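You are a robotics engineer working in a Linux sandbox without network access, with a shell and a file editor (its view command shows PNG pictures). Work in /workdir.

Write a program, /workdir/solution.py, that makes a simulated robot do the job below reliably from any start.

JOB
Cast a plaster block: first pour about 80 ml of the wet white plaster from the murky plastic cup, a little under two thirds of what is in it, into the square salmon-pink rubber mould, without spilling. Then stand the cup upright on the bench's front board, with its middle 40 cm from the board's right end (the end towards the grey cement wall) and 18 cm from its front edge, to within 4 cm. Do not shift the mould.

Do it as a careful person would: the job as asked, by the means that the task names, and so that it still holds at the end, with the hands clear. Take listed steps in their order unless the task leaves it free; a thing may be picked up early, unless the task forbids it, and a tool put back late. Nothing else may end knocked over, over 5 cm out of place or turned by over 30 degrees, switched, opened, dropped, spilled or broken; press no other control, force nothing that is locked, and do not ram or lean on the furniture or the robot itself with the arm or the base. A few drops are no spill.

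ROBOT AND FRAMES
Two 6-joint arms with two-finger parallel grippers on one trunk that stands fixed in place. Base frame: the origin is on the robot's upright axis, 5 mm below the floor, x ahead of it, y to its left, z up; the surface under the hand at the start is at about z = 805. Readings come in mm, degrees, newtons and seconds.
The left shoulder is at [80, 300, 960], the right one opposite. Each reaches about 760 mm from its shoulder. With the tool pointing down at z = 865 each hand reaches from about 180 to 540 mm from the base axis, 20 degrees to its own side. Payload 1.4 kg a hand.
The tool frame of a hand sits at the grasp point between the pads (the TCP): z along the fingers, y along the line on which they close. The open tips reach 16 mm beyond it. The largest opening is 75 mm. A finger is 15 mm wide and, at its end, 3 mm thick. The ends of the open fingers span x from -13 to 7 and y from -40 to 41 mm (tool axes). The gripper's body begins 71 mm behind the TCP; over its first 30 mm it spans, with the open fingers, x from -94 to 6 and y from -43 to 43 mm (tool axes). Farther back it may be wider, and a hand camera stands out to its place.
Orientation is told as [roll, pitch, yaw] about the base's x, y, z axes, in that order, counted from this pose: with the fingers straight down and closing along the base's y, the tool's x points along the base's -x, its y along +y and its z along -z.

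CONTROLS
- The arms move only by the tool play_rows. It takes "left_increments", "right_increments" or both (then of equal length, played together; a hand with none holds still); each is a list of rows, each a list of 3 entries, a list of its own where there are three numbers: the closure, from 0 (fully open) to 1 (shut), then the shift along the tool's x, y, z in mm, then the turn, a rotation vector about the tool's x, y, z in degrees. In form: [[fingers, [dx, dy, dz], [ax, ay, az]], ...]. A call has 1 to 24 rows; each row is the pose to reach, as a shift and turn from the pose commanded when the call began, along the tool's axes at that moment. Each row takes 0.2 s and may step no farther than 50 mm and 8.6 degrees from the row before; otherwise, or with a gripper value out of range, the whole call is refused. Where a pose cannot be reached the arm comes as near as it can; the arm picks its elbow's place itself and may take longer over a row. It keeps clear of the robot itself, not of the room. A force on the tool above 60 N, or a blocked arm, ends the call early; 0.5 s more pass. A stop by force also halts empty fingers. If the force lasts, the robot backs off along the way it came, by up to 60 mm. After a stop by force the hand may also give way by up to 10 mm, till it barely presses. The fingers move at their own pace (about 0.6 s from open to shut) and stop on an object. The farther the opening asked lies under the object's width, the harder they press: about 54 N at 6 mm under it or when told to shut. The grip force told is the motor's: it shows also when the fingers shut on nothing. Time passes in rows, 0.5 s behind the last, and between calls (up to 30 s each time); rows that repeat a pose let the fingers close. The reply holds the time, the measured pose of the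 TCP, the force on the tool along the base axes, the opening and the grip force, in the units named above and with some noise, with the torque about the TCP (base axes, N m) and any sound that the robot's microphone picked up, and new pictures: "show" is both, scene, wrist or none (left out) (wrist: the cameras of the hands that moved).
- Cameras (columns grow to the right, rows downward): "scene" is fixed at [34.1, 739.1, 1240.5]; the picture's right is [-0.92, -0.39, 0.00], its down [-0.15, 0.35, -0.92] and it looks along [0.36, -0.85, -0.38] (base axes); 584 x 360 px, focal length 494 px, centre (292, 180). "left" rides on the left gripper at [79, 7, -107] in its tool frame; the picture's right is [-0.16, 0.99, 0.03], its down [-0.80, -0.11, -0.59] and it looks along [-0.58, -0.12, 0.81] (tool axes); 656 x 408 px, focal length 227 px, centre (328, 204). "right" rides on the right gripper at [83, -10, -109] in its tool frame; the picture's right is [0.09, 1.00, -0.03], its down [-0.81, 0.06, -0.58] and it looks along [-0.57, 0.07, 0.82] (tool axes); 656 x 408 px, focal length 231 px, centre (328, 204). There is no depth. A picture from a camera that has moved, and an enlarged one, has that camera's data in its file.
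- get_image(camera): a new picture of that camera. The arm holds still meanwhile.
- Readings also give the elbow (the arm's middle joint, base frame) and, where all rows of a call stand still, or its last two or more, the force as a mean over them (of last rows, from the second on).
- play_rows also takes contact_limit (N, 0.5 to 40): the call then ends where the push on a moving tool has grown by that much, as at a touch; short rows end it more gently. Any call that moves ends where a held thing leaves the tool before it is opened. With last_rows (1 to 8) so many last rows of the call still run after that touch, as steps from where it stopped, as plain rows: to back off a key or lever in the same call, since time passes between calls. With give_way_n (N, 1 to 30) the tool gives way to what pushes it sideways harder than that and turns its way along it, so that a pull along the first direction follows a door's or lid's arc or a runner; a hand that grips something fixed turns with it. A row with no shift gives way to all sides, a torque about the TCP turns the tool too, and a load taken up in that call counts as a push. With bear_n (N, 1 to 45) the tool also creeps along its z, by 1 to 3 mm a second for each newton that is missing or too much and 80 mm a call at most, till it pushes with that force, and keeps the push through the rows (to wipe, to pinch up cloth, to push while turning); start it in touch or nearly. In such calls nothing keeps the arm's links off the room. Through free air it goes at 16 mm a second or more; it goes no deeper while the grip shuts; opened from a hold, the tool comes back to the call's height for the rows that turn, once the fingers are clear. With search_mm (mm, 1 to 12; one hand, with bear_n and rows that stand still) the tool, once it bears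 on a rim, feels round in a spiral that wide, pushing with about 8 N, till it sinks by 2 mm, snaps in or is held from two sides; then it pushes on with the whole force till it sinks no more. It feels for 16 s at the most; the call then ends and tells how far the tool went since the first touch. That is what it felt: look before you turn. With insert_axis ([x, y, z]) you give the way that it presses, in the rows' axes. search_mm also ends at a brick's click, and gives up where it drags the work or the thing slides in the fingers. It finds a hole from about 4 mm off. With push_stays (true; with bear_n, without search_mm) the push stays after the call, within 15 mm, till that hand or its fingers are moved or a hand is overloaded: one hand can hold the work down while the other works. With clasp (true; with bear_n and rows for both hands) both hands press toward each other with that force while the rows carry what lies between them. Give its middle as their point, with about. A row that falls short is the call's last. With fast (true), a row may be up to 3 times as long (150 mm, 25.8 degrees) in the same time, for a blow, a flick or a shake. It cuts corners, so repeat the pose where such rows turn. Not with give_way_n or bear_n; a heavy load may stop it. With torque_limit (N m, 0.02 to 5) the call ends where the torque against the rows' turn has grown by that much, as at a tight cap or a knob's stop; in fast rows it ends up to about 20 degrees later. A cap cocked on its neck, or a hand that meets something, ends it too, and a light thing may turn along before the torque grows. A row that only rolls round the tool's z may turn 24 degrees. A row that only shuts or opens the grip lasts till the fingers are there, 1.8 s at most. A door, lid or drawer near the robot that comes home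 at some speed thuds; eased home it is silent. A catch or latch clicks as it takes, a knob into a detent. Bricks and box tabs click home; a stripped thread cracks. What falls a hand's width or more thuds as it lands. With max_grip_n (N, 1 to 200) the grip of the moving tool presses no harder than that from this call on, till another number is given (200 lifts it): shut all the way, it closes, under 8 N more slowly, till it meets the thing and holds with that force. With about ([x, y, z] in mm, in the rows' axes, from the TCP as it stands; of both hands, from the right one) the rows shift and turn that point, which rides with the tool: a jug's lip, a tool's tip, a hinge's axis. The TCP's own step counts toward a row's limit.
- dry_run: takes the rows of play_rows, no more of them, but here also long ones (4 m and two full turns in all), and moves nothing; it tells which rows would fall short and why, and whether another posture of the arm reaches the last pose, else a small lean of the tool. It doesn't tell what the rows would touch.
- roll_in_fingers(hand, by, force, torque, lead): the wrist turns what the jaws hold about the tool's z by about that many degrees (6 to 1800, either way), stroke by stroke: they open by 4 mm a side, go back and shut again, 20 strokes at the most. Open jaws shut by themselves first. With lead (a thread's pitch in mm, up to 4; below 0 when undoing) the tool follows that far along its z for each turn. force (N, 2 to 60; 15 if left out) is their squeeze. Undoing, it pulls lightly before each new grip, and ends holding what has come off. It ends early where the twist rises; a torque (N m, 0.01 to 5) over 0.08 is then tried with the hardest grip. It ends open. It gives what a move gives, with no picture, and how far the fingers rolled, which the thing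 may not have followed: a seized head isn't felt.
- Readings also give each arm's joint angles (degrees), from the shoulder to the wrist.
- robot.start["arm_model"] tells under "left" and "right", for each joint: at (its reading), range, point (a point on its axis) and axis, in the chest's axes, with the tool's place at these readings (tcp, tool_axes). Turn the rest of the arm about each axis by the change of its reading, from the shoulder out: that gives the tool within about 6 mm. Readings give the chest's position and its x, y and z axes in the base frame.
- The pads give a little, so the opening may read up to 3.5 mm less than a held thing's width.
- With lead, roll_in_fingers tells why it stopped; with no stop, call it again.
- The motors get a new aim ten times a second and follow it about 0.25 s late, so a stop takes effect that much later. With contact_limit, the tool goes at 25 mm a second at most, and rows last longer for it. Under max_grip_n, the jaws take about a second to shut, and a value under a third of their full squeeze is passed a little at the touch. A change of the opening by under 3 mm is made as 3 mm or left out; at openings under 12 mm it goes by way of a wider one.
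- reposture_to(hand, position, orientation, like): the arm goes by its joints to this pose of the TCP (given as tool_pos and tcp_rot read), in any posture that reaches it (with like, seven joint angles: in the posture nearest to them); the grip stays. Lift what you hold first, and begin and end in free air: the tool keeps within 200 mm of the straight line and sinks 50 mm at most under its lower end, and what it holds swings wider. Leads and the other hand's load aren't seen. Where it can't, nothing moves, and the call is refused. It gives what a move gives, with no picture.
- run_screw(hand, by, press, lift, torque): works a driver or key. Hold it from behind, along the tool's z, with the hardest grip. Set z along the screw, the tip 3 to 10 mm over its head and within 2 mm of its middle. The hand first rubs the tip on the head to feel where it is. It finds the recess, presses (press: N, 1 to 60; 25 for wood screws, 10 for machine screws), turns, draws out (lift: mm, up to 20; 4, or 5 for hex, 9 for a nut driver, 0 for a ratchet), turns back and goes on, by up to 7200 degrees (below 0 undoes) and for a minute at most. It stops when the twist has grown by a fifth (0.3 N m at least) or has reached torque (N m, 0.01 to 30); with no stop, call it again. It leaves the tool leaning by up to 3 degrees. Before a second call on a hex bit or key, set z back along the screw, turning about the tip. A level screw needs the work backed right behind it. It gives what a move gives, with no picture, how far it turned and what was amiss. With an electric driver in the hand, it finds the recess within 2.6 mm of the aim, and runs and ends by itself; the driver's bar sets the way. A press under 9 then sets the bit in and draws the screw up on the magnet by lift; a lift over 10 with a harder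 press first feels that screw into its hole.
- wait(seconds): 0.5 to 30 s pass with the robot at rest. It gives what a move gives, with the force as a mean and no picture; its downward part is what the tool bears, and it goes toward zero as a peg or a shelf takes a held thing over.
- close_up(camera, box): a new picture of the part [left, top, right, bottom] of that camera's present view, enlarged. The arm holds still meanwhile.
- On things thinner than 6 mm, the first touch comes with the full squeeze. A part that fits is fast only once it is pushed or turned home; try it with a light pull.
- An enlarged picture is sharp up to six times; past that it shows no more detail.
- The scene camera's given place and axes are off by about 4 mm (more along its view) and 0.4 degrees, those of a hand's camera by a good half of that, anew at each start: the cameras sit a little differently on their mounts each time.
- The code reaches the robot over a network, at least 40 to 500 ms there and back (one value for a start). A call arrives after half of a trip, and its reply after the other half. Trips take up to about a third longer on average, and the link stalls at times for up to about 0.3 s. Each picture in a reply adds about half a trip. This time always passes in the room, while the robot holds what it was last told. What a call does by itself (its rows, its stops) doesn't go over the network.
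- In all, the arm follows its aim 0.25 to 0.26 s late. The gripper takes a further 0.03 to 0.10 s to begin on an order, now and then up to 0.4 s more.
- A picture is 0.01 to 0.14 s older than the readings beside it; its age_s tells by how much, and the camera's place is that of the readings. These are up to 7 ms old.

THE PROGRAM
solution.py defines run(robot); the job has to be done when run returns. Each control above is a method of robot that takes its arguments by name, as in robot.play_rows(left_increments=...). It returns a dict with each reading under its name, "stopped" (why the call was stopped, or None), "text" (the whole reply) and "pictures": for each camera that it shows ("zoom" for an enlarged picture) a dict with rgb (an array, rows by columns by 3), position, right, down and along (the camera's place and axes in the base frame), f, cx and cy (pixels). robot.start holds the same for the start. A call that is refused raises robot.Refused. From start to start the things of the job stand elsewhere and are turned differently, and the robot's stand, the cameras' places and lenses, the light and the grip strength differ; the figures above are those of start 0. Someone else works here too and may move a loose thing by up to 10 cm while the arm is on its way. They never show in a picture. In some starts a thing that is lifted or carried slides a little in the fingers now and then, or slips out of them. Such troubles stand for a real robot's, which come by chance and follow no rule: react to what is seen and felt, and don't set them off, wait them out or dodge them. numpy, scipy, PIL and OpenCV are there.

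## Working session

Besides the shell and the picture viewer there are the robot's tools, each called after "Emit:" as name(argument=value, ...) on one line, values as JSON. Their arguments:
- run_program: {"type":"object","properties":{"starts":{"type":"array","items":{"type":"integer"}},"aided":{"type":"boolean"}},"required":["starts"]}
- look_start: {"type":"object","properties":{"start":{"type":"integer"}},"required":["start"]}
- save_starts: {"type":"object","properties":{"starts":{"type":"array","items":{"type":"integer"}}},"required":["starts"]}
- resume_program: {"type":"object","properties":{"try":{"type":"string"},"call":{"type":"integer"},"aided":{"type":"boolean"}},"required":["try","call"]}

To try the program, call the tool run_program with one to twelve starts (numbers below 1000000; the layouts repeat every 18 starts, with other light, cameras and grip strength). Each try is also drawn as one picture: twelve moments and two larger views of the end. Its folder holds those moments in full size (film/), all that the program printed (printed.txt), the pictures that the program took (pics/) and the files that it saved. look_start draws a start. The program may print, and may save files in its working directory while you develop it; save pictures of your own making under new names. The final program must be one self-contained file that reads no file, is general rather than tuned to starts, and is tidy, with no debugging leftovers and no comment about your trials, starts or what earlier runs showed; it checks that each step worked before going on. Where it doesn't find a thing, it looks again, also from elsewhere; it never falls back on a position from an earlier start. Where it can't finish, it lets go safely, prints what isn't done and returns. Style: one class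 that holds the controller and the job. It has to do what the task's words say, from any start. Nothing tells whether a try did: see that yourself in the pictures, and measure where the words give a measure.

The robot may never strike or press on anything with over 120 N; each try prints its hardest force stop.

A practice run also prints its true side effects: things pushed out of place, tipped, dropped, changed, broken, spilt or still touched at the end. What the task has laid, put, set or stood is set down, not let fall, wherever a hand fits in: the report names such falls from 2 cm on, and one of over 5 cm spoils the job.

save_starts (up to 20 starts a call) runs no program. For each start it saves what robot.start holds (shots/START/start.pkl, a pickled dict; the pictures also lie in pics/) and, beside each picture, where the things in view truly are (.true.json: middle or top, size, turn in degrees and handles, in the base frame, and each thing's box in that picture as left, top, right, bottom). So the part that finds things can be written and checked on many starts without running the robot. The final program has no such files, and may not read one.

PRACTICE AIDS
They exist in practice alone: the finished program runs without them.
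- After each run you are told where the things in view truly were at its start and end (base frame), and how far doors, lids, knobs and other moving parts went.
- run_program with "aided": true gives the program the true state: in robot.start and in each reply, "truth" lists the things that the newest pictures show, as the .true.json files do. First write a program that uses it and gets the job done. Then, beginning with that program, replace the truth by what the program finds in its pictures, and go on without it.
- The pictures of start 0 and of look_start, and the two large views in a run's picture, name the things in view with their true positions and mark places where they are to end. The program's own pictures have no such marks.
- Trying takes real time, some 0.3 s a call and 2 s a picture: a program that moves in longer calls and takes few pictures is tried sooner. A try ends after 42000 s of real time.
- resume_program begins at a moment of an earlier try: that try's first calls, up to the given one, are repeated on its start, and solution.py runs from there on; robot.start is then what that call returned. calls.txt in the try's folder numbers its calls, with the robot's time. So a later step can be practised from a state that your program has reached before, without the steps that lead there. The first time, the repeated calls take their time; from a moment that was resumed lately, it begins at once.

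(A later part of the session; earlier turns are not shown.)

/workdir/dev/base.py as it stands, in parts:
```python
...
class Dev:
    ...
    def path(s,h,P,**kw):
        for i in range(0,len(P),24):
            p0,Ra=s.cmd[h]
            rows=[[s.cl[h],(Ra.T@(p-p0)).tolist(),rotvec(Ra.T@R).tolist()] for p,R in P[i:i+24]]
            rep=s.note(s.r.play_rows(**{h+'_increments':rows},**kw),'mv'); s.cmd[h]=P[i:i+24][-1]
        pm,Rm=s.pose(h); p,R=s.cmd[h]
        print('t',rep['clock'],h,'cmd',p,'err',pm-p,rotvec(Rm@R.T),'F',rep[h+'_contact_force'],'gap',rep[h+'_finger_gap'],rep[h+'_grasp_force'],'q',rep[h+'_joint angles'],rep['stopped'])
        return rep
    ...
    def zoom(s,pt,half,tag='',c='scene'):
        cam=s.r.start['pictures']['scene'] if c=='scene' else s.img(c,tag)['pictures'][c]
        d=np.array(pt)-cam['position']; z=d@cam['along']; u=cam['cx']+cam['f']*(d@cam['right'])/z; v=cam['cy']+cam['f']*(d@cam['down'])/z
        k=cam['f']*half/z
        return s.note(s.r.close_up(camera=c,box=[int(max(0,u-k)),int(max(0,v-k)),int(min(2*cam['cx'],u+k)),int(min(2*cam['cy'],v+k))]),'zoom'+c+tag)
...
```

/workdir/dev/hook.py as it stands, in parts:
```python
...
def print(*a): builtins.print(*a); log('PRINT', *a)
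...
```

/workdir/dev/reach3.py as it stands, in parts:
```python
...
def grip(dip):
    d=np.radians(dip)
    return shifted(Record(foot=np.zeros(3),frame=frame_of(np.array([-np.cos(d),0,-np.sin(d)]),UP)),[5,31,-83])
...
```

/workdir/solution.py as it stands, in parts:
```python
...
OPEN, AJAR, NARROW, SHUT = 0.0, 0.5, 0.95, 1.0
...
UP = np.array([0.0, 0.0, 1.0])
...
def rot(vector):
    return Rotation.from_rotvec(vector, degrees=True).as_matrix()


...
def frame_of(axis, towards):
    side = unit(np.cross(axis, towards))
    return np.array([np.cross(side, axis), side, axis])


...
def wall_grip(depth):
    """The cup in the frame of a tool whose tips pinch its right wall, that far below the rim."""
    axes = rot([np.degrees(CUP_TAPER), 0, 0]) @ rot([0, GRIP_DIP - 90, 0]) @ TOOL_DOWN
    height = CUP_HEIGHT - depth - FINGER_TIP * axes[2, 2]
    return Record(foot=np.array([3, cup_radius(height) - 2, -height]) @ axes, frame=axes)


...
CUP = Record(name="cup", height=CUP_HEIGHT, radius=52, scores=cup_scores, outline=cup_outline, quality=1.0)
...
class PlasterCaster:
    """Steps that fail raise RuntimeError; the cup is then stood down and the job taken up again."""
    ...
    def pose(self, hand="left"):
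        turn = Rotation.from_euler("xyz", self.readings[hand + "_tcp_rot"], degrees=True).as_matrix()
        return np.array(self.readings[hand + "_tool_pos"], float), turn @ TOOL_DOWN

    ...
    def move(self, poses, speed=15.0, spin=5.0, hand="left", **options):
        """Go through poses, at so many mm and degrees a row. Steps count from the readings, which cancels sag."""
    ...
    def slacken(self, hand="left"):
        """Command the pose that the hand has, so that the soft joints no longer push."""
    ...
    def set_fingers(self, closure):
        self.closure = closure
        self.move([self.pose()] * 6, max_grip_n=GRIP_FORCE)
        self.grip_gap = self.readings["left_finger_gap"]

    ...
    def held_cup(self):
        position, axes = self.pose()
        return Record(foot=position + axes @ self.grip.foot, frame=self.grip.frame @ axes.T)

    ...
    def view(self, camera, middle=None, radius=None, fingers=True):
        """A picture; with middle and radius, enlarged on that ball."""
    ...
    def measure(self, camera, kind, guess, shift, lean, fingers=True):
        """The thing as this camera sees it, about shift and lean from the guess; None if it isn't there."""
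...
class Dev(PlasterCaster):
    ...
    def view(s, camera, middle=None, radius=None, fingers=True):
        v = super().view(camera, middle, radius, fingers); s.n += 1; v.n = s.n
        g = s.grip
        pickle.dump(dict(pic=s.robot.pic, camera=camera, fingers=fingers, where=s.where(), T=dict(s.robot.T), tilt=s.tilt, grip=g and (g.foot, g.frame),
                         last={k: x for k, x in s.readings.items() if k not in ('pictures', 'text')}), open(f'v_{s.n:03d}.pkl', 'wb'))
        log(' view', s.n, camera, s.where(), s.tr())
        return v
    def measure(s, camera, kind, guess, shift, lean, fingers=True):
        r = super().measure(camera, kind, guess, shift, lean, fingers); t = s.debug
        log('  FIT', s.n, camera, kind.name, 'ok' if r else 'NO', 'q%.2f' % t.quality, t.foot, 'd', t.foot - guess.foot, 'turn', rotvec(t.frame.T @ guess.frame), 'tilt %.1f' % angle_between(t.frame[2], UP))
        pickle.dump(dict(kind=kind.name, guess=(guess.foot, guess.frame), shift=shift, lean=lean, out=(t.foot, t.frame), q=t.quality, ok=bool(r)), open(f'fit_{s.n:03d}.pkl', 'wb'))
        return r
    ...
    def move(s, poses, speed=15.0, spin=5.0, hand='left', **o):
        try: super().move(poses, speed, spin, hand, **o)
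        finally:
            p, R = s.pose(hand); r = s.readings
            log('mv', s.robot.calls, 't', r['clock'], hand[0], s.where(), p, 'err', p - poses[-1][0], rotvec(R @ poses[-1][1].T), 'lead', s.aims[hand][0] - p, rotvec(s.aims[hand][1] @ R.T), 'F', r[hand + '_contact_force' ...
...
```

```bash
cd /workdir && python3 dev/res.py 027; L=runs/027_start25/log.txt; n=$(grep -n 'not to be seen at its place' $L | head -1 | cut -d: -f1); sed -n "$((n-42)),$((n+1))p" $L | cut -c1-230; echo; for r in runs/027_*; do echo $r; grep -B4 'PRINT Starting' $r/log.txt | grep -E 'view|GRIP|PRINT' | cut -c1-170; done
```

```text
25 err +2 -8 t0 dm 0 q 1.93 1.10 1.01 1.30 1.80 NO  V 124 123 121 120 57 43 44 43 45 43 s 2.77 lag 0 0 z 3..18/0 lead 30
31 err +3 +3 t0 dm 0 q 1.74 1.07 1.28 1.27 1.86 NO  V 123 123 121 123 68 43 46 46 s 2.32 lag 6 6 z 10..13/0 lead 27
34 err +12 -4 t0 dm 0 q 1.59 0.92 1.15 1.10 1.62 NO lc  V 123 123 123 122 123 122 123 123 123 122 75 46 41 42 43 s 2.38 lag 6 7 7 z -2..13/0 lead 26
111 err +3 -2 t0 dm 0 q 2.02 0.91 1.09 1.70 1.86 NO  V 123 123 66 43 44 43 s 2.98 lag 4 4 z 8..15/0 lead 23
112 err +10 +1 t0 dm 0 q 2.04 0.89 1.07 1.56 1.68 NO  V 124 123 123 127 68 45 43 45 47 46 s 2.45 lag 5 5 z 3..14/0 lead 27
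116 err +9 -9 t0 dm 0 q 1.77 0.95 1.11 1.52 1.66 NO  V 123 124 68 42 48 45 s 2.43 lag 5 4 z 9..15/-1 lead 35
mv 170 t 147.3 l put_in_place>leave_mould>hover>settle [453.3 104.4 934.5] err [-4.5  3.1 -6.7] [1.  0.6 0.6] lead [ 6.2 -4.   4.5] [-0.7 -1.3 -0.6] F [-5.7, 3.5, -2.5] gap 5.8 33.0 tilt 0.0
mv 171 t 148.2 l put_in_place>leave_mould>hover>settle [459.2  99.9 941.9] err [ 1.4 -1.4  0.7] [-0.4 -0.3 -0.1] lead [ 4.7 -2.6  3.8] [-0.3 -1.  -0.5] F [-4.2, 2.3, -3.7] gap 5.8 33.2 tilt 0.0
 view 61 left put_in_place>leave_mould>check_grip>watch_grip TRUE cup [476.0, 136.0, 892.0] t1 z848.0 mould [464.0, 239.0, 809.0]
  FIT 61 left cup ok q1.93 [478.7 118.4 864.3] d [-0.6 -1.2  0.3] turn [-0.2 -0.5 -0. ] tilt 6.8
  GRIP tcp in cup [ -1.8 -27.5  77.4] rot [ 0.4 11.9 -0. ] gap 5.8 t 148.2 put_in_place>leave_mould>check_grip>watch_grip tilt 0
mv 174 t 150.4 l put_in_place>leave_mould>hover>settle [462.4  96.8 909.2] err [ 0.7 -3.   4. ] [-0.3 -0.5 -0.5] lead [ 4.1  0.4 -0.3] [ 0.1 -0.5 -0. ] F [-0.9, 0.8, 0.9] gap 5.1 33.0 tilt 0.0
mv 175 t 151.2 l put_in_place>leave_mould>hover>settle [461.7  99.2 905.1] err [-0.  -0.6 -0.1] [ 0.   0.1 -0.3] lead [ 4.1  0.9 -0.2] [ 0.1 -0.6  0.3] F [-0.2, -0.7, -0.1] gap 5.1 33.4 tilt 0.0
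mv 176 t 153.0 l put_in_place>carry>hover>settle [463.1  45.9 903.4] err [ 1.5  2.9 -1.8] [-0.  -0.1  0.4] lead [ 2.5 -1.9  1.6] [ 0.  -0.6 -0.1] F [-0.2, 1.5, -0.3] gap 5.1 33.6 tilt 0.0
 view 62 left put_in_place>carry>check_grip>watch_grip TRUE cup [488.0, 84.0, 853.0] t4 z808.0 mould [464.0, 239.0, 809.0]
  FIT 62 left cup ok q1.83 [490.6  62.4 826.5] d [ 7.1 -0.9  0.7] turn [-1.3 -3.9 -0. ] tilt 9.7
  GRIP tcp in cup [ -3.  -29.2  78. ] rot [-0.4 15.9 -0.1] gap 5.1 t 153.0 put_in_place>carry>check_grip>watch_grip tilt 0
mv 179 t 155.4 l put_in_place>carry>hover>settle [460.9 -13.2 905.3] err [ 1.   1.3 -0.4] [ 0.  -0.5  0.2] lead [ 1.5 -3.2  2. ] [-0.1 -0.1 -0.3] F [-4.0, 4.7, 0.3] gap 5.1 33.3 tilt 0.0
 view 63 left put_in_place>carry>check_grip>watch_grip TRUE cup [486.0, 26.0, 855.0] t0 z812.0 mould [464.0, 239.0, 809.0]
  FIT 63 left cup ok q1.71 [485.2   2.7 827.2] d [-0.2 -0.1 -0. ] turn [ 0.   0.2 -0. ] tilt 5.9
  GRIP tcp in cup [ -3.  -29.1  78. ] rot [-0.3 15.7 -0.1] gap 5.1 t 155.4 put_in_place>carry>check_grip>watch_grip tilt 0
mv 182 t 157.6 l put_in_place>carry>hover>settle [460.7 -73.8 907.2] err [ 0.2 -2.6  1.5] [ 0.   0.3 -0.1] lead [ 1.3 -0.6  0.5] [-0.1 -0.4 -0.2] F [-5.9, 4.9, -2.3] gap 5.1 33.0 tilt 0.0
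 view 64 left put_in_place>carry>check_grip>watch_grip TRUE cup [489.0, -35.0, 857.0] t1 z813.0 mould [464.0, 239.0, 809.0]
  FIT 64 left cup ok q1.83 [486.  -60.3 828.8] d [ 0.5 -0.2 -0.1] turn [-0. -0.  0.] tilt 5.6
  GRIP tcp in cup [ -3.5 -29.3  78.1] rot [-0.2 15.8 -0.1] gap 5.1 t 157.6 put_in_place>carry>check_grip>watch_grip tilt 0
mv 185 t 159.7 l put_in_place>carry>hover>settle [ 461.7 -127.4  905.8] err [ 0.7  0.7 -0. ] [-0.2 -0.1  0.2] lead [ 0.6 -1.4  0.5] [ 0.1 -0.4 -0.4] F [-6.0, 6.9, -2.4] gap 5.1 34.0 tilt 0.0
 view 65 left put_in_place>carry>check_grip>watch_grip TRUE cup [493.0, -89.0, 854.0] t1 z811.0 mould [464.0, 239.0, 809.0]
  FIT 65 left cup ok q1.81 [ 488.3 -115.8  827.4] d [-0.   0.2 -0.1] turn [ 0.1 -0.1 -0. ] tilt 6.0
  GRIP tcp in cup [ -3.3 -29.3  78.3] rot [-0.4 15.8 -0.1] gap 5.1 t 159.7 put_in_place>carry>check_grip>watch_grip tilt 0
mv 188 t 161.8 l put_in_place>carry>hover>settle [ 445.1 -165.8  907.3] err [-0.5  1.3  1.3] [ 0.2  0.  -0.1] lead [ 1.  -2.6 -0.8] [-0.2 -0.4 -0.4] F [-8.8, 11.1, -3.5] gap 5.1 33.5 tilt 0.0
 view 66 left put_in_place>carry>check_grip>watch_grip TRUE cup [478.0, -128.0, 855.0] t1 z812.0 mould [464.0, 239.0, 809.0]
  FIT 66 left cup ok q1.82 [ 472.1 -155.5  829.2] d [-0.   0.   0.3] turn [-0.  0. -0.] tilt 5.6
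  GRIP tcp in cup [ -3.3 -29.3  77.9] rot [-0.3 15.8 -0.1] gap 5.1 t 161.8 put_in_place>carry>check_grip>watch_grip tilt 0
mv 191 t 163.0 l put_in_place>lower [ 445.8 -166.3  900.7] err [ 0.5 -0.1 -2.6] [ 0.2 -0.1 -0.3] lead [ 0.5 -2.5  1.8] [-0.3 -0.3 -0.1] F [3.8, -4.8, 0.5] gap 5.1 33.0 tilt 0.0
mv 192 t 163.8 l put_in_place>lower [ 445.6 -166.2  900.2] err [0.1 0.6 3.5] [ 0.3  0.1 -0.1] lead [ 0.4 -3.1 -1.7] [-0.6 -0.5  0. ] F [-1.8, 2.2, -0.3] gap 5.1 33.4 tilt 0.0
mv 193 t 164.6 l put_in_place>lower [ 446.  -166.4  890.3] err [ 0.4  0.4 -5.9] [ 0.2  0.1 -0.2] lead [-0.  -3.5  4.2] [-0.8 -0.6  0.2] F [0.1, 0.0, 0.0] gap 5.1 33.5 tilt 0.0
mv 194 t 165.4 l put_in_place>lower [ 445.9 -168.2  890.5] err [-0.1 -0.5  4.1] [-0.2  0.1  0.3] lead [ 0.  -3.   0.1] [-0.6 -0.6 -0.1] F [1.3, -1.8, 0.2] gap 5.1 33.6 tilt 0.0
mv 195 t 166.2 l put_in_place>lower [ 447.4 -170.   890.5] err [ 1.4 -2.3  4.1] [-0.6 -0.6  0.3] lead [-1.4 -0.7 -3.9] [-0.  -0.1 -0.3] F [5.8, -7.9, 4.1] gap 5.1 33.3 tilt 0.0
mv 196 t 167.0 l put_in_place>lower [ 446.9 -169.6  890.5] err [ 0.9 -1.9  4.3] [-0.8 -0.7  0.2] lead [-2.3  1.1 -8.2] [ 0.8  0.6 -0.5] F [4.5, -7.1, 4.4] gap 5.1 33.3 tilt 0.0
mv 197 t 167.8 l put_in_place>lower [ 446.9 -168.9  889.6] err [ 0.9 -1.2  3.3] [-0.5 -0.5  0.3] lead [ -3.3   2.3 -11.5] [ 1.3  1.1 -0.7] F [-4.8, 6.9, -0.5] gap 5.1 33.1 tilt 0.0
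mv 198 t 168.8 l put_in_place>lower [ 447.3 -169.4  889.8] err [ 1.3 -1.6  4.4] [-0.3 -0.4 -0.4] lead [ -4.6   3.8 -15.9] [ 1.6  1.6 -0.4] F [4.6, -4.7, 2.2] gap 5.1 33.0 tilt 0.0
 view 67 left put_in_place>lower TRUE cup [481.0, -132.0, 838.0] t1 z795.0 mould [464.0, 239.0, 809.0]
SLACK 169.7 [0.5 0.2 0.4] [-2.2, 3.8, 0.4] 
mv 201 t 171.7 l put_in_place>withdraw>set_fingers [ 447.5 -169.6  890.5] err [-0.3 -0.4  0.3] [0. 0. 0.] lead [-0.2  0.2 -0.7] [ 0.   0.1 -0.2] F [0.9, 0.1, -1.1] gap 38.1 0.1 tilt 0.0
mv 202 t 174.3 l put_in_place>withdraw [ 431.4 -152.1  948.9] err [ -0.2   2.  -13.7] [ 0.9  0.7 -0.2] lead [ 0.  -1.8 13. ] [-0.8 -0.5  0. ] F [1.0, -1.1, -2.2] gap 38.1 0.1 tilt 0.0
mv 203 t 177.3 l put_in_place>withdraw>go_to_lookout [ 353.9  186.2 1004.1] err [ 3.9 -3.8  9.1] [ 0.2 -1.1  0. ] lead [-3.9  2.   3.9] [-0.2  0.1  0.2] F [1.8, -1.5, 1.3] gap 75.1 0.1 tilt 0.0
 view 68 right put_in_place TRUE cup [481.0, -132.0, 838.0] t0 z795.0 mould [464.0, 239.0, 809.0]
  FIT 68 right cup ok q1.81 [ 477.7 -144.9  788.9] d [-20.8  19.8  -0.1] turn [-0.   1.5 -0. ] tilt 1.7
PRINT Starting afresh: the cup is not to be seen at its place.
mv 206 t 179.0 l let_go>withdraw>go_to_lookout [347.3 190.8 994.9] err [-2.7  0.8 -0.1] [0.2 0.6 0.1] lead [-1.2  1.2  4. ] [-0.4 -0.5  0.1] F [-0.7, -1.0, 0.0] gap 75.1 0.0 tilt 0.0

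runs/027_start111
runs/027_start112
 view 26 left pour>go_over_mould>carry>check_grip>watch_grip TRUE cup [456.0, 103.0, 866.0] t0 z823.0 mould [478.0, 215.0, 823.0]
  GRIP tcp in cup [ -4.3 -31.6  86. ] rot [ 0.5  1.3 -0. ] gap 4.9 t 51.0 pour>go_over_mould>carry>check_grip>watch_grip tilt 0
PRINT Starting afresh: the cup has slid in the fingers.
 view 59 left put_in_place>leave_mould>check_grip>watch_grip TRUE cup [477.0, 105.0, 896.0] t4 z851.0 mould [478.0, 215.0, 823.0]
  GRIP tcp in cup [ -4.8 -31.9  86.3] rot [-0.3  0.1  0.1] gap 4.6 t 148.1 put_in_place>leave_mould>check_grip>watch_grip tilt 0
PRINT Starting afresh: the cup has slid in the fingers.
runs/027_start116
runs/027_start25
 view 23 left pour>go_over_mould>carry>hover>settle>check_grip>watch_grip TRUE cup [437.0, -10.0, 844.0] t5 z798.0 mould [464.0, 239.0, 809.0]
  GRIP tcp in cup [ -5.1 -31.8  93.5] rot [-0.6 -4.8 -0.1] gap 4.1 t 46.6 pour>go_over_mould>carry>hover>settle>check_grip>watch_grip tilt 0
PRINT Starting afresh: the cup has slid in the fingers.
 view 68 right put_in_place TRUE cup [481.0, -132.0, 838.0] t0 z795.0 mould [464.0, 239.0, 809.0]
PRINT Starting afresh: the cup is not to be seen at its place.
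runs/027_start31
 view 17 left pick_up>hover>settle>check_grip>watch_grip TRUE cup [400.0, -75.0, 841.0] t4 z795.0 mould [447.0, 176.0, 809.0]
  GRIP tcp in cup [ -5.4 -34.   87.2] rot [ 0. -4.  0.] gap 5.3 t 40.9 pick_up>hover>settle>check_grip>watch_grip tilt 0
PRINT Starting afresh: the cup has slid in the fingers.
runs/027_start34
 view 20 left pour>go_over_mould>carry>hover>settle>check_grip>watch_grip TRUE cup [438.0, 38.0, 848.0] t9 z800.0 mould [446.0, 214.0, 816.0]
  GRIP tcp in cup [ -5.7 -30.3  96.1] rot [-0.3 -7.2 -0. ] gap 2.3 t 38.0 pour>go_over_mould>carry>hover>settle>check_grip>watch_grip tilt 0
PRINT Starting afresh: the cup has slid in the fingers.
 view 43 left pour>go_over_mould>carry>hover>settle>check_grip>watch_grip TRUE cup [448.0, 72.0, 847.0] t1 z804.0 mould [446.0, 214.0, 816.0]
  GRIP tcp in cup [-10.4 -29.5  93.5] rot [ 0.2 -0.4 -0. ] gap 4.1 t 82.8 pour>go_over_mould>carry>hover>settle>check_grip>watch_grip tilt 0
PRINT Starting afresh: the cup has slid in the fingers.
PRINT Starting afresh: the cup is not in the fingers.
PRINT Starting afresh: the cup is not in the fingers.
```

```bash
cd /workdir/dev && grep -v '#DEV' main.py > ../solution.py && cd .. && python3 -B -c "import solution" && awk 'length>120{print FNR": "length}' solution.py; grep -nE '(^|[^.])\blog\(|debug|open\(|pickle|truth|DEV' solution.py; wc -l solution.py; md5sum solution.py
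```

```text
775 solution.py
06fd3375e2128d853b398776e792d852  solution.py
```

Emit:
run_program(starts=[120,121,122,123,124,125,3006,3007,3008,3009,3010,3011])

```text
start 120: the program ran to its end; ended at 121 s after 109 calls; force stops 0; side effects: none; picture: runs/028_start120/film.png
truly, at the start (base frame, mm): murky plastic cup middle [424.0, 15.0, 834.0], turned 55.0 degrees; square block mould middle [362.0, 186.0, 805.0], turned -33.0 degrees; right of the front board top [389.0, -239.0, 792.0], turned -94.0 degrees
truly, at the end (base frame, mm): murky plastic cup middle [437.0, -111.0, 834.0], turned 45.0 degrees; square block mould middle [362.0, 186.0, 805.0], turned -33.0 degrees; right of the front board top [389.0, -239.0, 792.0], turned -94.0 degrees; front cornice mould middle [637.0, 399.0, 807.0], turned -94.0 degrees
Poured 78 ml; the cup stands at its place.

start 121: the program ran to its end; ended at 155 s after 186 calls; force stops 0; side effects: cup tipped; spilled 25 ml or g; cup was dropped, not set down; something was spilt; picture: runs/028_start121/film.png
truly, at the start (base frame, mm): murky plastic cup middle [398.0, -75.0, 838.0], turned -30.0 degrees; square block mould middle [447.0, 176.0, 809.0], turned 26.0 degrees; right of the front board top [467.0, -247.0, 795.0], turned -84.0 degrees; front cornice mould middle [604.0, 423.0, 811.0], turned -84.0 degrees; back cornice mould middle [763.0, 439.0, 811.0], turned -84.0 degrees
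truly, at the end (base frame, mm): murky plastic cup middle [60.0, 196.0, 75.0], turned 56.0 degrees; square block mould middle [447.0, 176.0, 809.0], turned 26.0 degrees; right of the front board top [467.0, -247.0, 795.0], turned -84.0 degrees; front cornice mould middle [604.0, 423.0, 811.0], turned -84.0 degrees
Starting afresh: the cup is not to be seen at its place.
Starting afresh: the cup is not where it was.
Giving up: no upright cup is to be seen.
Not done: the cup is not at its place, and 0 ml are still to pour.

start 122: the program ran to its end; ended at 114 s after 117 calls; force stops 0; side effects: none; picture: runs/028_start122/film.png
truly, at the start (base frame, mm): murky plastic cup middle [376.0, 57.0, 851.0], turned -84.0 degrees; square block mould middle [385.0, 262.0, 823.0], turned -131.0 degrees; right of the front board top [431.0, -193.0, 809.0], turned -84.0 degrees; front cornice mould middle [565.0, 478.0, 825.0], turned -84.0 degrees; back cornice mould middle [724.0, 494.0, 825.0], turned -84.0 degrees
truly, at the end (base frame, mm): murky plastic cup middle [455.0, -69.0, 851.0], turned -74.0 degrees; square block mould middle [385.0, 262.0, 823.0], turned -131.0 degrees; right of the front board top [431.0, -193.0, 809.0], turned -84.0 degrees; front cornice mould middle [565.0, 478.0, 825.0], turned -84.0 degrees
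Poured 78 ml; the cup stands at its place.

start 123: the program ran to its end; ended at 148 s after 143 calls; force stops 0; side effects: none; picture: runs/028_start123/film.png
truly, at the start (base frame, mm): murky plastic cup middle [454.0, 6.0, 837.0], turned -54.0 degrees; square block mould middle [427.0, 227.0, 809.0], turned -72.0 degrees; right of the front board top [482.0, -196.0, 795.0], turned -83.0 degrees
truly, at the end (base frame, mm): murky plastic cup middle [505.0, -56.0, 837.0], turned -59.0 degrees; square block mould middle [427.0, 227.0, 809.0], turned -72.0 degrees; right of the front board top [482.0, -196.0, 795.0], turned -83.0 degrees; front cornice mould middle [604.0, 477.0, 811.0], turned -83.0 degrees
Poured 81 ml; the cup stands at its place.

start 124: the program ran to its end; ended at 115 s after 114 calls; force stops 0; side effects: none; picture: runs/028_start124/film.png
truly, at the start (base frame, mm): murky plastic cup middle [428.0, 2.0, 844.0], turned -101.0 degrees; square block mould middle [446.0, 214.0, 816.0], turned 151.0 degrees; right of the front board top [464.0, -195.0, 802.0], turned -85.0 degrees; front cornice mould middle [606.0, 474.0, 818.0], turned -85.0 degrees; back cornice mould middle [766.0, 488.0, 818.0], turned -85.0 degrees
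truly, at the end (base frame, mm): murky plastic cup middle [503.0, -61.0, 844.0], turned -100.0 degrees; square block mould middle [446.0, 214.0, 816.0], turned 151.0 degrees; right of the front board top [464.0, -195.0, 802.0], turned -85.0 degrees; front cornice mould middle [606.0, 474.0, 818.0], turned -85.0 degrees
Poured 79 ml; the cup stands at its place.

start 125: the program ran to its end; ended at 133 s after 113 calls; force stops 0; side effects: none; picture: runs/028_start125/film.png
truly, at the start (base frame, mm): murky plastic cup middle [418.0, 82.0, 840.0], turned -162.0 degrees; square block mould middle [382.0, 252.0, 811.0], turned -84.0 degrees; right of the front board top [481.0, -197.0, 797.0], turned -85.0 degrees; front cornice mould middle [620.0, 473.0, 813.0], turned -85.0 degrees; back cornice mould middle [779.0, 488.0, 813.0], turned -85.0 degrees
truly, at the end (base frame, mm): murky plastic cup middle [506.0, -72.0, 840.0], turned -168.0 degrees; square block mould middle [382.0, 252.0, 811.0], turned -84.0 degrees; right of the front board top [481.0, -197.0, 797.0], turned -85.0 degrees; front cornice mould middle [620.0, 473.0, 813.0], turned -85.0 degrees
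Poured 79 ml; the cup stands at its place.

start 3006: the program ran to its end; ended at 271 s after 301 calls; force stops 0; side effects: none; picture: runs/028_start3006/film.png
truly, at the start (base frame, mm): murky plastic cup middle [398.0, 25.0, 847.0], turned 69.0 degrees; square block mould middle [434.0, 204.0, 819.0], turned 58.0 degrees; right of the front board top [433.0, -204.0, 805.0], turned -86.0 degrees; front cornice mould middle [587.0, 463.0, 821.0], turned -86.0 degrees; back cornice mould middle [746.0, 474.0, 821.0], turned -86.0 degrees
truly, at the end (base frame, mm): murky plastic cup middle [469.0, -76.0, 847.0], turned 61.0 degrees; square block mould middle [434.0, 204.0, 819.0], turned 58.0 degrees; right of the front board top [433.0, -204.0, 805.0], turned -86.0 degrees; front cornice mould middle [587.0, 463.0, 821.0], turned -86.0 degrees
Starting afresh: the cup has slid in the fingers.
Starting afresh: the cup has slid in the fingers.
Poured 78 ml; the cup stands at its place.

start 3007: the program ran to its end; ended at 764 s after 934 calls; force stops 0; side effects: none; picture: runs/028_start3007/film.png
truly, at the start (base frame, mm): murky plastic cup middle [445.0, -17.0, 837.0], turned 49.0 degrees; square block mould middle [424.0, 237.0, 809.0], turned -46.0 degrees; right of the front board top [476.0, -211.0, 795.0], turned -89.0 degrees
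truly, at the end (base frame, mm): murky plastic cup middle [519.0, -82.0, 837.0], turned 32.0 degrees; square block mould middle [424.0, 237.0, 809.0], turned -46.0 degrees; right of the front board top [476.0, -211.0, 795.0], turned -89.0 degrees
Starting afresh: the mould is not where it was.
Starting afresh: the mould is not to be seen under the cup.
Starting afresh: the mould is not to be seen under the cup.
Starting afresh: the cup has slid in the fingers.
Starting afresh: the left arm does not follow.
Starting afresh: the mould is not to be seen under the cup.
Starting afresh: the mould is not to be seen under the cup.
Starting afresh: the mould is not to be seen under the cup.
Poured 81 ml; the cup stands at its place.

start 3008: the program ran to its end; ended at 150 s after 158 calls; force stops 0; side effects: none; picture: runs/028_start3008/film.png
truly, at the start (base frame, mm): murky plastic cup middle [422.0, -48.0, 840.0], turned -61.0 degrees; square block mould middle [492.0, 201.0, 811.0], turned -101.0 degrees; right of the front board top [413.0, -250.0, 797.0], turned -96.0 degrees; front cornice mould middle [681.0, 379.0, 813.0], turned -96.0 degrees
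truly, at the end (base frame, mm): murky plastic cup middle [469.0, -128.0, 840.0], turned -74.0 degrees; square block mould middle [492.0, 201.0, 811.0], turned -101.0 degrees; right of the front board top [413.0, -250.0, 797.0], turned -96.0 degrees; front cornice mould middle [681.0, 379.0, 813.0], turned -96.0 degrees
Poured 81 ml; the cup stands at its place.

start 3009: the program ran to its end; ended at 176 s after 196 calls; force stops 0; side effects: none; picture: runs/028_start3009/film.png
truly, at the start (base frame, mm): murky plastic cup middle [362.0, 24.0, 840.0], turned 12.0 degrees; square block mould middle [493.0, 315.0, 812.0], turned -96.0 degrees; right of the front board top [413.0, -226.0, 798.0], turned -93.0 degrees; front cornice mould middle [648.0, 417.0, 814.0], turned -93.0 degrees; back cornice mould middle [807.0, 409.0, 814.0], turned -93.0 degrees
truly, at the end (base frame, mm): murky plastic cup middle [459.0, -104.0, 840.0], turned 8.0 degrees; square block mould middle [493.0, 315.0, 812.0], turned -96.0 degrees; right of the front board top [413.0, -226.0, 798.0], turned -93.0 degrees; front cornice mould middle [648.0, 417.0, 814.0], turned -93.0 degrees
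Starting afresh: the cup has slid in the fingers.
Poured 77 ml; the cup stands at its place.

start 3010: the program ran to its end; ended at 119 s after 131 calls; force stops 0; side effects: none; picture: runs/028_start3010/film.png
truly, at the start (base frame, mm): murky plastic cup middle [424.0, -27.0, 852.0], turned 77.0 degrees; square block mould middle [478.0, 215.0, 823.0], turned -16.0 degrees; right of the front board top [409.0, -291.0, 809.0], turned -96.0 degrees; front cornice mould middle [678.0, 338.0, 825.0], turned -96.0 degrees; back cornice mould middle [837.0, 321.0, 825.0], turned -96.0 degrees
truly, at the end (base frame, mm): murky plastic cup middle [466.0, -168.0, 852.0], turned 82.0 degrees; square block mould middle [478.0, 215.0, 823.0], turned -16.0 degrees; right of the front board top [409.0, -291.0, 809.0], turned -96.0 degrees; front cornice mould middle [678.0, 338.0, 825.0], turned -96.0 degrees
Poured 79 ml; the cup stands at its place.

start 3011: the program ran to its end; ended at 166 s after 111 calls; force stops 0; side effects: none; picture: runs/028_start3011/film.png
truly, at the start (base frame, mm): murky plastic cup middle [473.0, 54.0, 844.0], turned 117.0 degrees; square block mould middle [389.0, 205.0, 816.0], turned 3.0 degrees; right of the front board top [467.0, -182.0, 802.0], turned -87.0 degrees; front cornice mould middle [636.0, 480.0, 818.0], turned -87.0 degrees; back cornice mould middle [796.0, 488.0, 818.0], turned -87.0 degrees
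truly, at the end (base frame, mm): murky plastic cup middle [506.0, -52.0, 844.0], turned 114.0 degrees; square block mould middle [389.0, 205.0, 816.0], turned 3.0 degrees; right of the front board top [467.0, -182.0, 802.0], turned -87.0 degrees
Poured 77 ml; the cup stands at its place.
```

View /workdir/runs/028_start121/film.png

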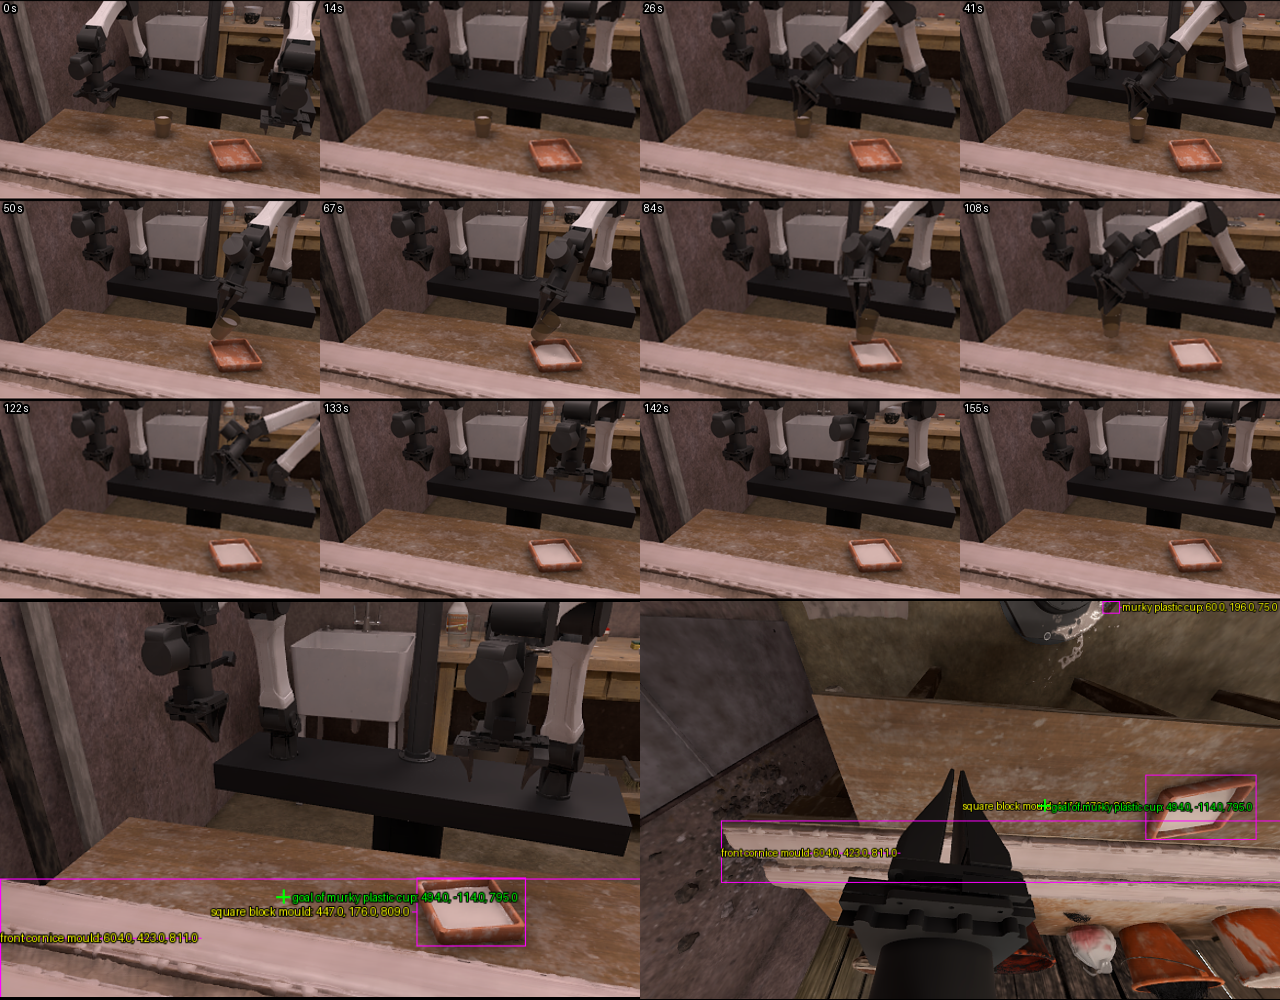

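```bash
cd /workdir && cp solution.py dev/solution_run028.py; ls runs/028_start121/pics/*.png | sed 's/.*\///;s/.png//' | tail -50 | tr '\n' ' '; echo; tail -75 runs/028_start121/calls.txt | tr '\n' ';'
```

```text
148_zoom 153_scene 154_left 155_right 156_right 157_zoom 158_scene 159_zoom 160_right 161_zoom 162_scene 163_zoom 164_left 165_zoom 167_scene 168_left 169_right 170_scene 171_zoom 172_left 173_zoom 174_right 175_zoom 176_scene 177_zoom 178_left 179_zoom 180_right 181_zoom 182_scene 183_zoom 184_left 185_zoom 186_right 187_zoom 189_scene 190_left 191_right 192_right 193_zoom 194_scene 195_zoom 196_right 197_zoom 198_scene 199_zoom 200_left 201_zoom 202_right 203_zoom 
112 111.5 s get_image;113 111.7 s close_up;114 113.1 s play_rows;115 113.9 s play_rows;116 114.0 s get_image;117 114.2 s get_image;118 114.4 s get_image;119 114.6 s get_image;120 114.7 s close_up;121 115.4 s get_image;122 115.5 s close_up;123 116.2 s get_image;124 116.4 s close_up;125 117.1 s get_image;126 117.2 s close_up;127 117.9 s get_image;128 118.1 s close_up;129 122.3 s play_rows;130 122.4 s get_image;131 122.5 s close_up;132 125.8 s play_rows;133 129.0 s play_rows;134 129.8 s play_rows;135 129.9 s get_image;136 130.1 s get_image;137 130.3 s get_image;138 130.5 s get_image;139 130.6 s close_up;140 131.4 s get_image;141 131.5 s close_up;142 132.2 s get_image;143 132.4 s close_up;144 133.1 s get_image;145 133.3 s close_up;146 134.1 s get_image;147 134.2 s close_up;148 136.4 s play_rows;149 136.5 s get_image;150 136.7 s get_image;151 136.9 s get_image;152 137.1 s get_image;153 137.2 s close_up;154 138.0 s get_image;155 138.1 s close_up;156 138.9 s get_image;157 139.0 s close_up;158 139.8 s get_image;159 139.9 s close_up;160 140.6 s get_image;161 140.8 s close_up;162 141.5 s get_image;163 141.7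 s close_up;164 142.4 s get_image;165 142.6 s close_up;166 143.3 s get_image;167 143.4 s close_up;168 144.1 s get_image;169 144.3 s close_up;170 147.3 s play_rows;171 147.4 s get_image;172 147.6 s get_image;173 147.8 s get_image;174 148.0 s get_image;175 148.1 s close_up;176 148.8 s get_image;177 149.0 s close_up;178 149.7 s get_image;179 149.8 s close_up;180 150.6 s get_image;181 150.7 s close_up;182 151.4 s get_image;183 151.6 s close_up;184 152.3 s get_image;185 152.4 s close_up;186 154.8 s play_rows;
```

```bash
cd /workdir && ls runs/028_start121/film; sed -n 84,113p runs/028_start121/calls.txt | tr '\n' ';'; echo; ls runs/028_start121/pics/*.png | sed 's/.*\///;s/.png//' | awk -F_ '$1>84 && $1<132' | tr '\n' ' '; python3 - <<'EOF'
from PIL import Image
import glob, os
r = 'runs/028_start121'
f = sorted(glob.glob(r + '/film/*'))
im = Image.open(f[7]).convert('RGB'); print(f[7], im.size)
w, h = im.size
c = im.crop((int(w * .33), int(h * .25), int(w * .62), int(h * .8))).resize((650, 760), Image.LANCZOS)
z = [p for p in sorted(glob.glob(r + '/pics/*zoom.png')) if int(os.path.basename(p)[:3]) < 120][-2:]
m = Image.new('RGB', (1310, 816)); m.paste(c.point(lambda v: min(255, int(v * 1.8))), (0, 0))
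for i, p in enumerate(z):
    a = Image.open(p).convert('RGB'); a.thumbnail((656, 408)); m.paste(a.point(lambda v: min(255, int(v * 1.5))), (654, 408 * i)); print(p)
m.save('dev/m028.png')
EOF
```

```text
00_0s.png
01_14s.png
02_26s.png
03_41s.png
04_50s.png
05_67s.png
06_84s.png
07_108s.png
08_122s.png
09_133s.png
10_142s.png
11_155s.png
84 81.7 s close_up;85 84.0 s play_rows;86 85.5 s wait;87 88.0 s play_rows;88 88.1 s get_image;89 88.3 s close_up;90 89.8 s play_rows;91 90.6 s play_rows;92 92.4 s play_rows;93 92.5 s get_image;94 92.6 s close_up;95 94.6 s play_rows;96 94.7 s get_image;97 94.8 s close_up;98 96.7 s play_rows;99 96.8 s get_image;100 97.0 s close_up;101 97.9 s play_rows;102 98.7 s play_rows;103 99.6 s play_rows;104 100.4 s play_rows;105 101.2 s play_rows;106 102.0 s play_rows;107 102.8 s play_rows;108 103.6 s reposture_to;109 105.6 s play_rows;110 108.2 s play_rows;111 111.4 s play_rows;112 111.5 s get_image;113 111.7 s close_up;
089_left 090_zoom 094_left 095_zoom 100_left 101_zoom 106_left 107_zoom 109_left 110_zoom 113_left 114_zoom 128_right 129_zoom runs/028_start121/film/07_108s.png (640, 400)
runs/028_start121/pics/110_zoom.png
runs/028_start121/pics/114_zoom.png
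```

View /workdir/dev/m028.png

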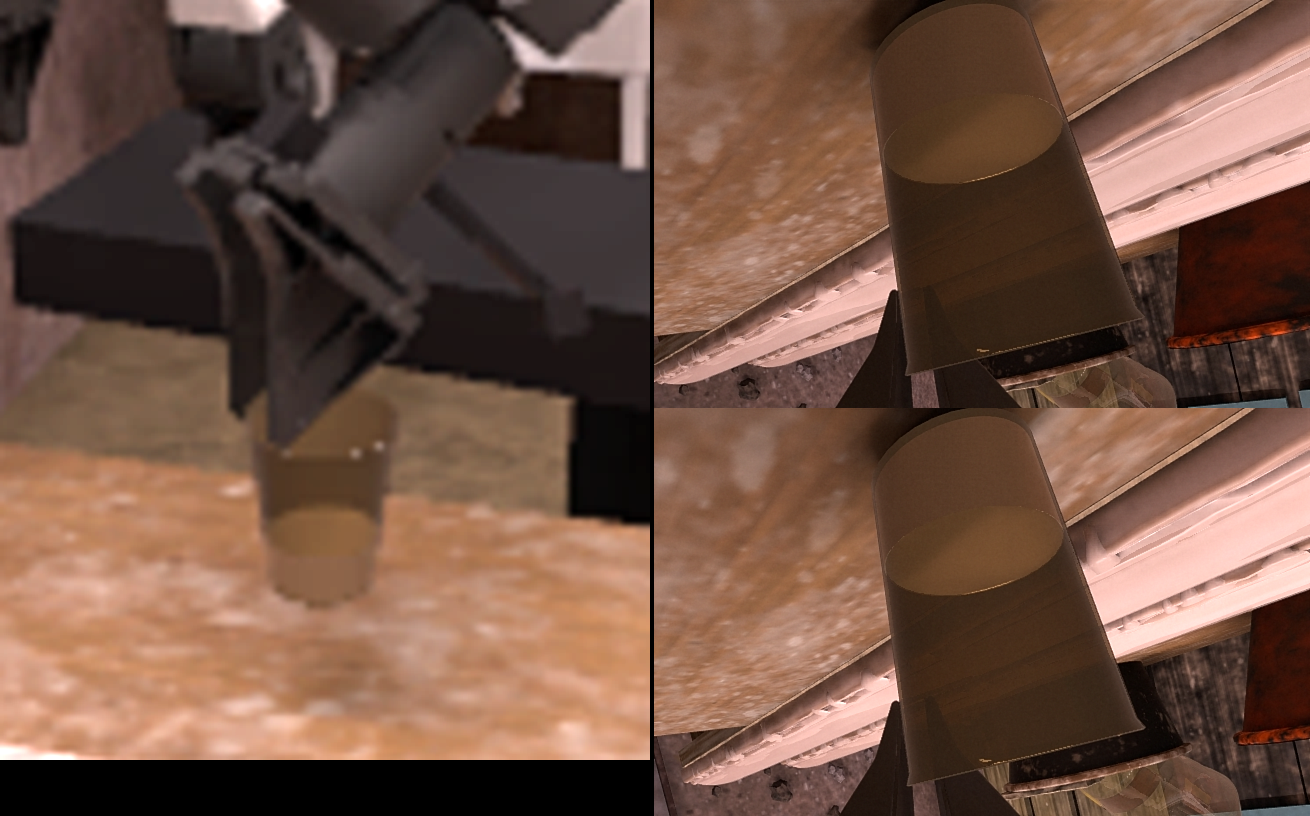

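```bash
cd /workdir/dev && cat > probe.py <<'EOF'

np.set_printoptions(precision=1, suppress=True, linewidth=200)
def run(robot):
    d = PlasterCaster(robot); d.closure = SHUT; d.grip = wall_grip(20)
    def show(tag):
        c = d.measure("left", CUP, d.held_cup(), 10, 3, fingers=False)
        t = [x for x in d.readings['truth'] if 'cup' in x['name']][0]
        p, a = d.pose()
        print(tag, p, 'gap', d.readings['left_finger_gap'], d.readings['left_grasp_force'], 'F', d.readings['left_contact_force'], 'TRUE', t['centre'], t['tilt'], t['foot_top_z'], 'tcp in cup', c and frame_of(c.frame[2], a[:, 2]) @ (p - c.foot), c and round(c.quality, 2))
        if c: d.grip = Record(foot=(c.foot - p) @ a, frame=frame_of(c.frame[2] @ a, d.grip.frame[0]))
    show('begin')
    d.set_fingers(AJAR); show('ajar')
    for i in range(3):
        p, a = d.pose(); d.move([(p + 0.2 * (45 * UP - 35 * a[:, 2]), a)], speed=8); show('up')
EOF
cat solution_run028.py probe.py > ../solution.py
```

```text
(no output)
```

Emit:
resume_program(try="028_start121", call=108, aided=true)

```text
start 121: the program ran to its end; ended at 113 s after 14 calls; force stops 0; side effects: cup is still touched; picture: runs/029_start121/film.png
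truly, at the start (base frame, mm): murky plastic cup middle [398.0, -75.0, 838.0], turned -30.0 degrees; square block mould middle [447.0, 176.0, 809.0], turned 26.0 degrees; right of the front board top [467.0, -247.0, 795.0], turned -84.0 degrees; front cornice mould middle [604.0, 423.0, 811.0], turned -84.0 degrees; back cornice mould middle [763.0, 439.0, 811.0], turned -84.0 degrees
truly, at the end (base frame, mm): murky plastic cup middle [494.0, -88.0, 864.0], turned -16.0 degrees; square block mould middle [447.0, 176.0, 809.0], turned 26.0 degrees; right of the front board top [467.0, -247.0, 795.0], turned -84.0 degrees
begin [ 486.2 -128.9  865.4] gap 7.4 38.2 F [0.9, 0.1, 0.1] TRUE [499.0, -112.0, 838.0] 2 [794.0, 883.0] tcp in cup [ -3.8 -29.2  75. ] 1.69
ajar [ 486.1 -129.1  865.3] gap 37.4 0.2 F [0.7, -1.0, 0.1] TRUE [507.0, -102.0, 839.0] 3 [794.0, 884.0] tcp in cup [ -7.6 -43.7  72.3] 1.6
up [ 480.6 -124.2  865.4] gap 37.4 0.1 F [7.0, -6.1, -1.9] TRUE [502.0, -96.0, 838.0] 2 [795.0, 882.0] tcp in cup [ -6.  -43.8  72.8] 1.69
up [ 476.4 -119.3  880.4] gap 37.4 0.1 F [3.2, -3.0, -3.3] TRUE [498.0, -91.0, 854.0] 2 [810.0, 898.0] tcp in cup [ -6.6 -43.6  72.7] 1.71
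up [ 472.9 -116.4  891.3] gap 37.4 0.0 F [6.3, -5.7, -1.1] TRUE [494.0, -88.0, 864.0] 2 [820.0, 909.0] tcp in cup [ -7.6 -43.7  72.9] 1.75
```

```bash
cd /workdir/dev && cat > probe.py <<'EOF'

np.set_printoptions(precision=1, suppress=True, linewidth=200)
def run(robot):
    d = PlasterCaster(robot); d.closure = SHUT; d.grip = wall_grip(20)
    def show(tag):
        c = d.measure("left", CUP, d.held_cup(), 10, 3, fingers=False)
        t = [x for x in d.readings['truth'] if 'cup' in x['name']][0]
        p, a = d.pose()
        print(tag, p, 'gap', d.readings['left_finger_gap'], d.readings['left_grasp_force'], 'F', d.readings['left_contact_force'], 'TRUE', t['centre'], t['tilt'], t['foot_top_z'], 'tcp in cup', c and frame_of(c.frame[2], a[:, 2]) @ (p - c.foot), c and round(c.quality, 2))
        if c: d.grip = Record(foot=(c.foot - p) @ a, frame=frame_of(c.frame[2] @ a, d.grip.frame[0]))
    def go(shift=(0, 0, 0), turn=(0, 0, 0), **k):
        p, a = d.pose(); f = frame_of(UP, a[:, 2])
        d.move([(p + np.array(shift) @ f, rot(np.array(turn) @ f) @ a)], **k)
    def tips():
        d.view("left", d.pose()[0], 35)
    show('begin'); tips()
    exec(PLAN)
EOF
cat > plan.py <<'EOF'
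PLAN = '''
d.set_fingers(AJAR); show('ajar'); tips()
d.set_fingers(SHUT); show('shut')
d.set_fingers(AJAR); show('ajar')
for i in range(4):
    go((0, 0, -6)); show('down')
d.slacken(); go((0, 0, 15)); show('up'); go((0, 0, 8)); show('up')
'''
EOF
cat solution_run028.py plan.py probe.py > ../solution.py
```

```text
(no output)
```

Emit:
resume_program(try="028_start121", call=108, aided=true)

```text
start 121: the program ran to its end; ended at 124 s after 34 calls; force stops 0; side effects: cup is still touched; picture: runs/030_start121/film.png
truly, at the start (base frame, mm): murky plastic cup middle [398.0, -75.0, 838.0], turned -30.0 degrees; square block mould middle [447.0, 176.0, 809.0], turned 26.0 degrees; right of the front board top [467.0, -247.0, 795.0], turned -84.0 degrees; front cornice mould middle [604.0, 423.0, 811.0], turned -84.0 degrees; back cornice mould middle [763.0, 439.0, 811.0], turned -84.0 degrees
truly, at the end (base frame, mm): murky plastic cup middle [508.0, -102.0, 840.0], turned -19.0 degrees; square block mould middle [447.0, 176.0, 809.0], turned 26.0 degrees; right of the front board top [467.0, -247.0, 795.0], turned -84.0 degrees
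begin [ 486.2 -128.9  865.4] gap 7.4 38.2 F [0.9, 0.1, 0.1] TRUE [499.0, -112.0, 838.0] 2 [794.0, 883.0] tcp in cup [ -3.7 -29.2  75. ] 1.63
ajar [ 486.1 -129.1  865.3] gap 37.4 0.2 F [0.7, -1.0, 0.1] TRUE [507.0, -102.0, 839.0] 3 [794.0, 884.0] tcp in cup [ -6.4 -43.4  72.3] 1.59
shut [ 486.3 -128.4  865. ] gap 7.4 40.0 F [0.8, 0.4, 1.4] TRUE [500.0, -111.0, 839.0] 3 [794.0, 884.0] tcp in cup [ -3.3 -29.   75.2] 1.6
ajar [ 485.9 -128.7  865.1] gap 37.4 0.0 F [0.7, -1.5, 0.8] TRUE [508.0, -101.0, 839.0] 2 [794.0, 884.0] tcp in cup [ -7.2 -43.5  72.8] 1.62
down [ 486.1 -129.   864. ] gap 37.4 0.0 F [-0.8, 1.8, 2.5] TRUE [508.0, -101.0, 839.0] 3 [794.0, 883.0] tcp in cup [ -7. -44.  73.] 1.59
down [ 487.5 -129.6  863.7] gap 37.4 0.1 F [-4.2, 3.2, 1.2] TRUE [509.0, -102.0, 839.0] 3 [794.0, 884.0] tcp in cup [ -6.6 -43.6  73.1] 1.62
down [ 488.7 -130.6  863.6] gap 37.4 0.0 F [2.8, -4.0, 5.0] TRUE [511.0, -104.0, 839.0] 3 [794.0, 884.0] tcp in cup [ -5.8 -43.6  73.2] 1.58
down [ 488.7 -130.8  863.3] gap 37.4 0.1 F [-0.8, 0.4, 6.3] TRUE [511.0, -104.0, 839.0] 3 [794.0, 884.0] tcp in cup [ -6.  -43.7  73. ] 1.58
up [ 487.6 -129.5  865.6] gap 37.4 0.1 F [2.2, -1.0, -2.5] TRUE [510.0, -103.0, 839.0] 4 [793.0, 885.0] tcp in cup [ -6.7 -43.8  73.4] 1.6
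up [ 485.6 -126.9  867.9] gap 37.4 0.1 F [-1.3, 0.6, -3.0] TRUE [508.0, -102.0, 840.0] 6 [793.0, 887.0] tcp in cup [ -7.9 -43.4  73.9] 1.52
```

```bash
cd /workdir && ls runs/030_start121/pics/*.png | sed 's/.*\///;s/.png//' | tr '\n' ' '; python3 - <<'EOF'
from PIL import Image
import glob
z = sorted(glob.glob('runs/030_start121/pics/*zoom.png'))
m = Image.new('RGB', (1320, 660))
for i, p in enumerate([z[1], z[3]]):
    a = Image.open(p).convert('RGB'); print(p, a.size); a.thumbnail((656, 656)); m.paste(a.point(lambda v: min(255, int(255 * (v / 255) ** 0.55))), (660 * i, 0))
m.save('dev/m030.png')
EOF
```

```text
128_left 129_zoom 130_left 131_zoom 133_left 134_zoom 135_left 136_zoom 139_left 140_zoom 142_left 143_zoom 145_left 146_zoom 149_left 150_zoom 152_left 153_zoom 155_left 156_zoom 159_left 160_zoom 163_left 164_zoom runs/030_start121/pics/131_zoom.png (656, 408)
runs/030_start121/pics/136_zoom.png (656, 408)
```

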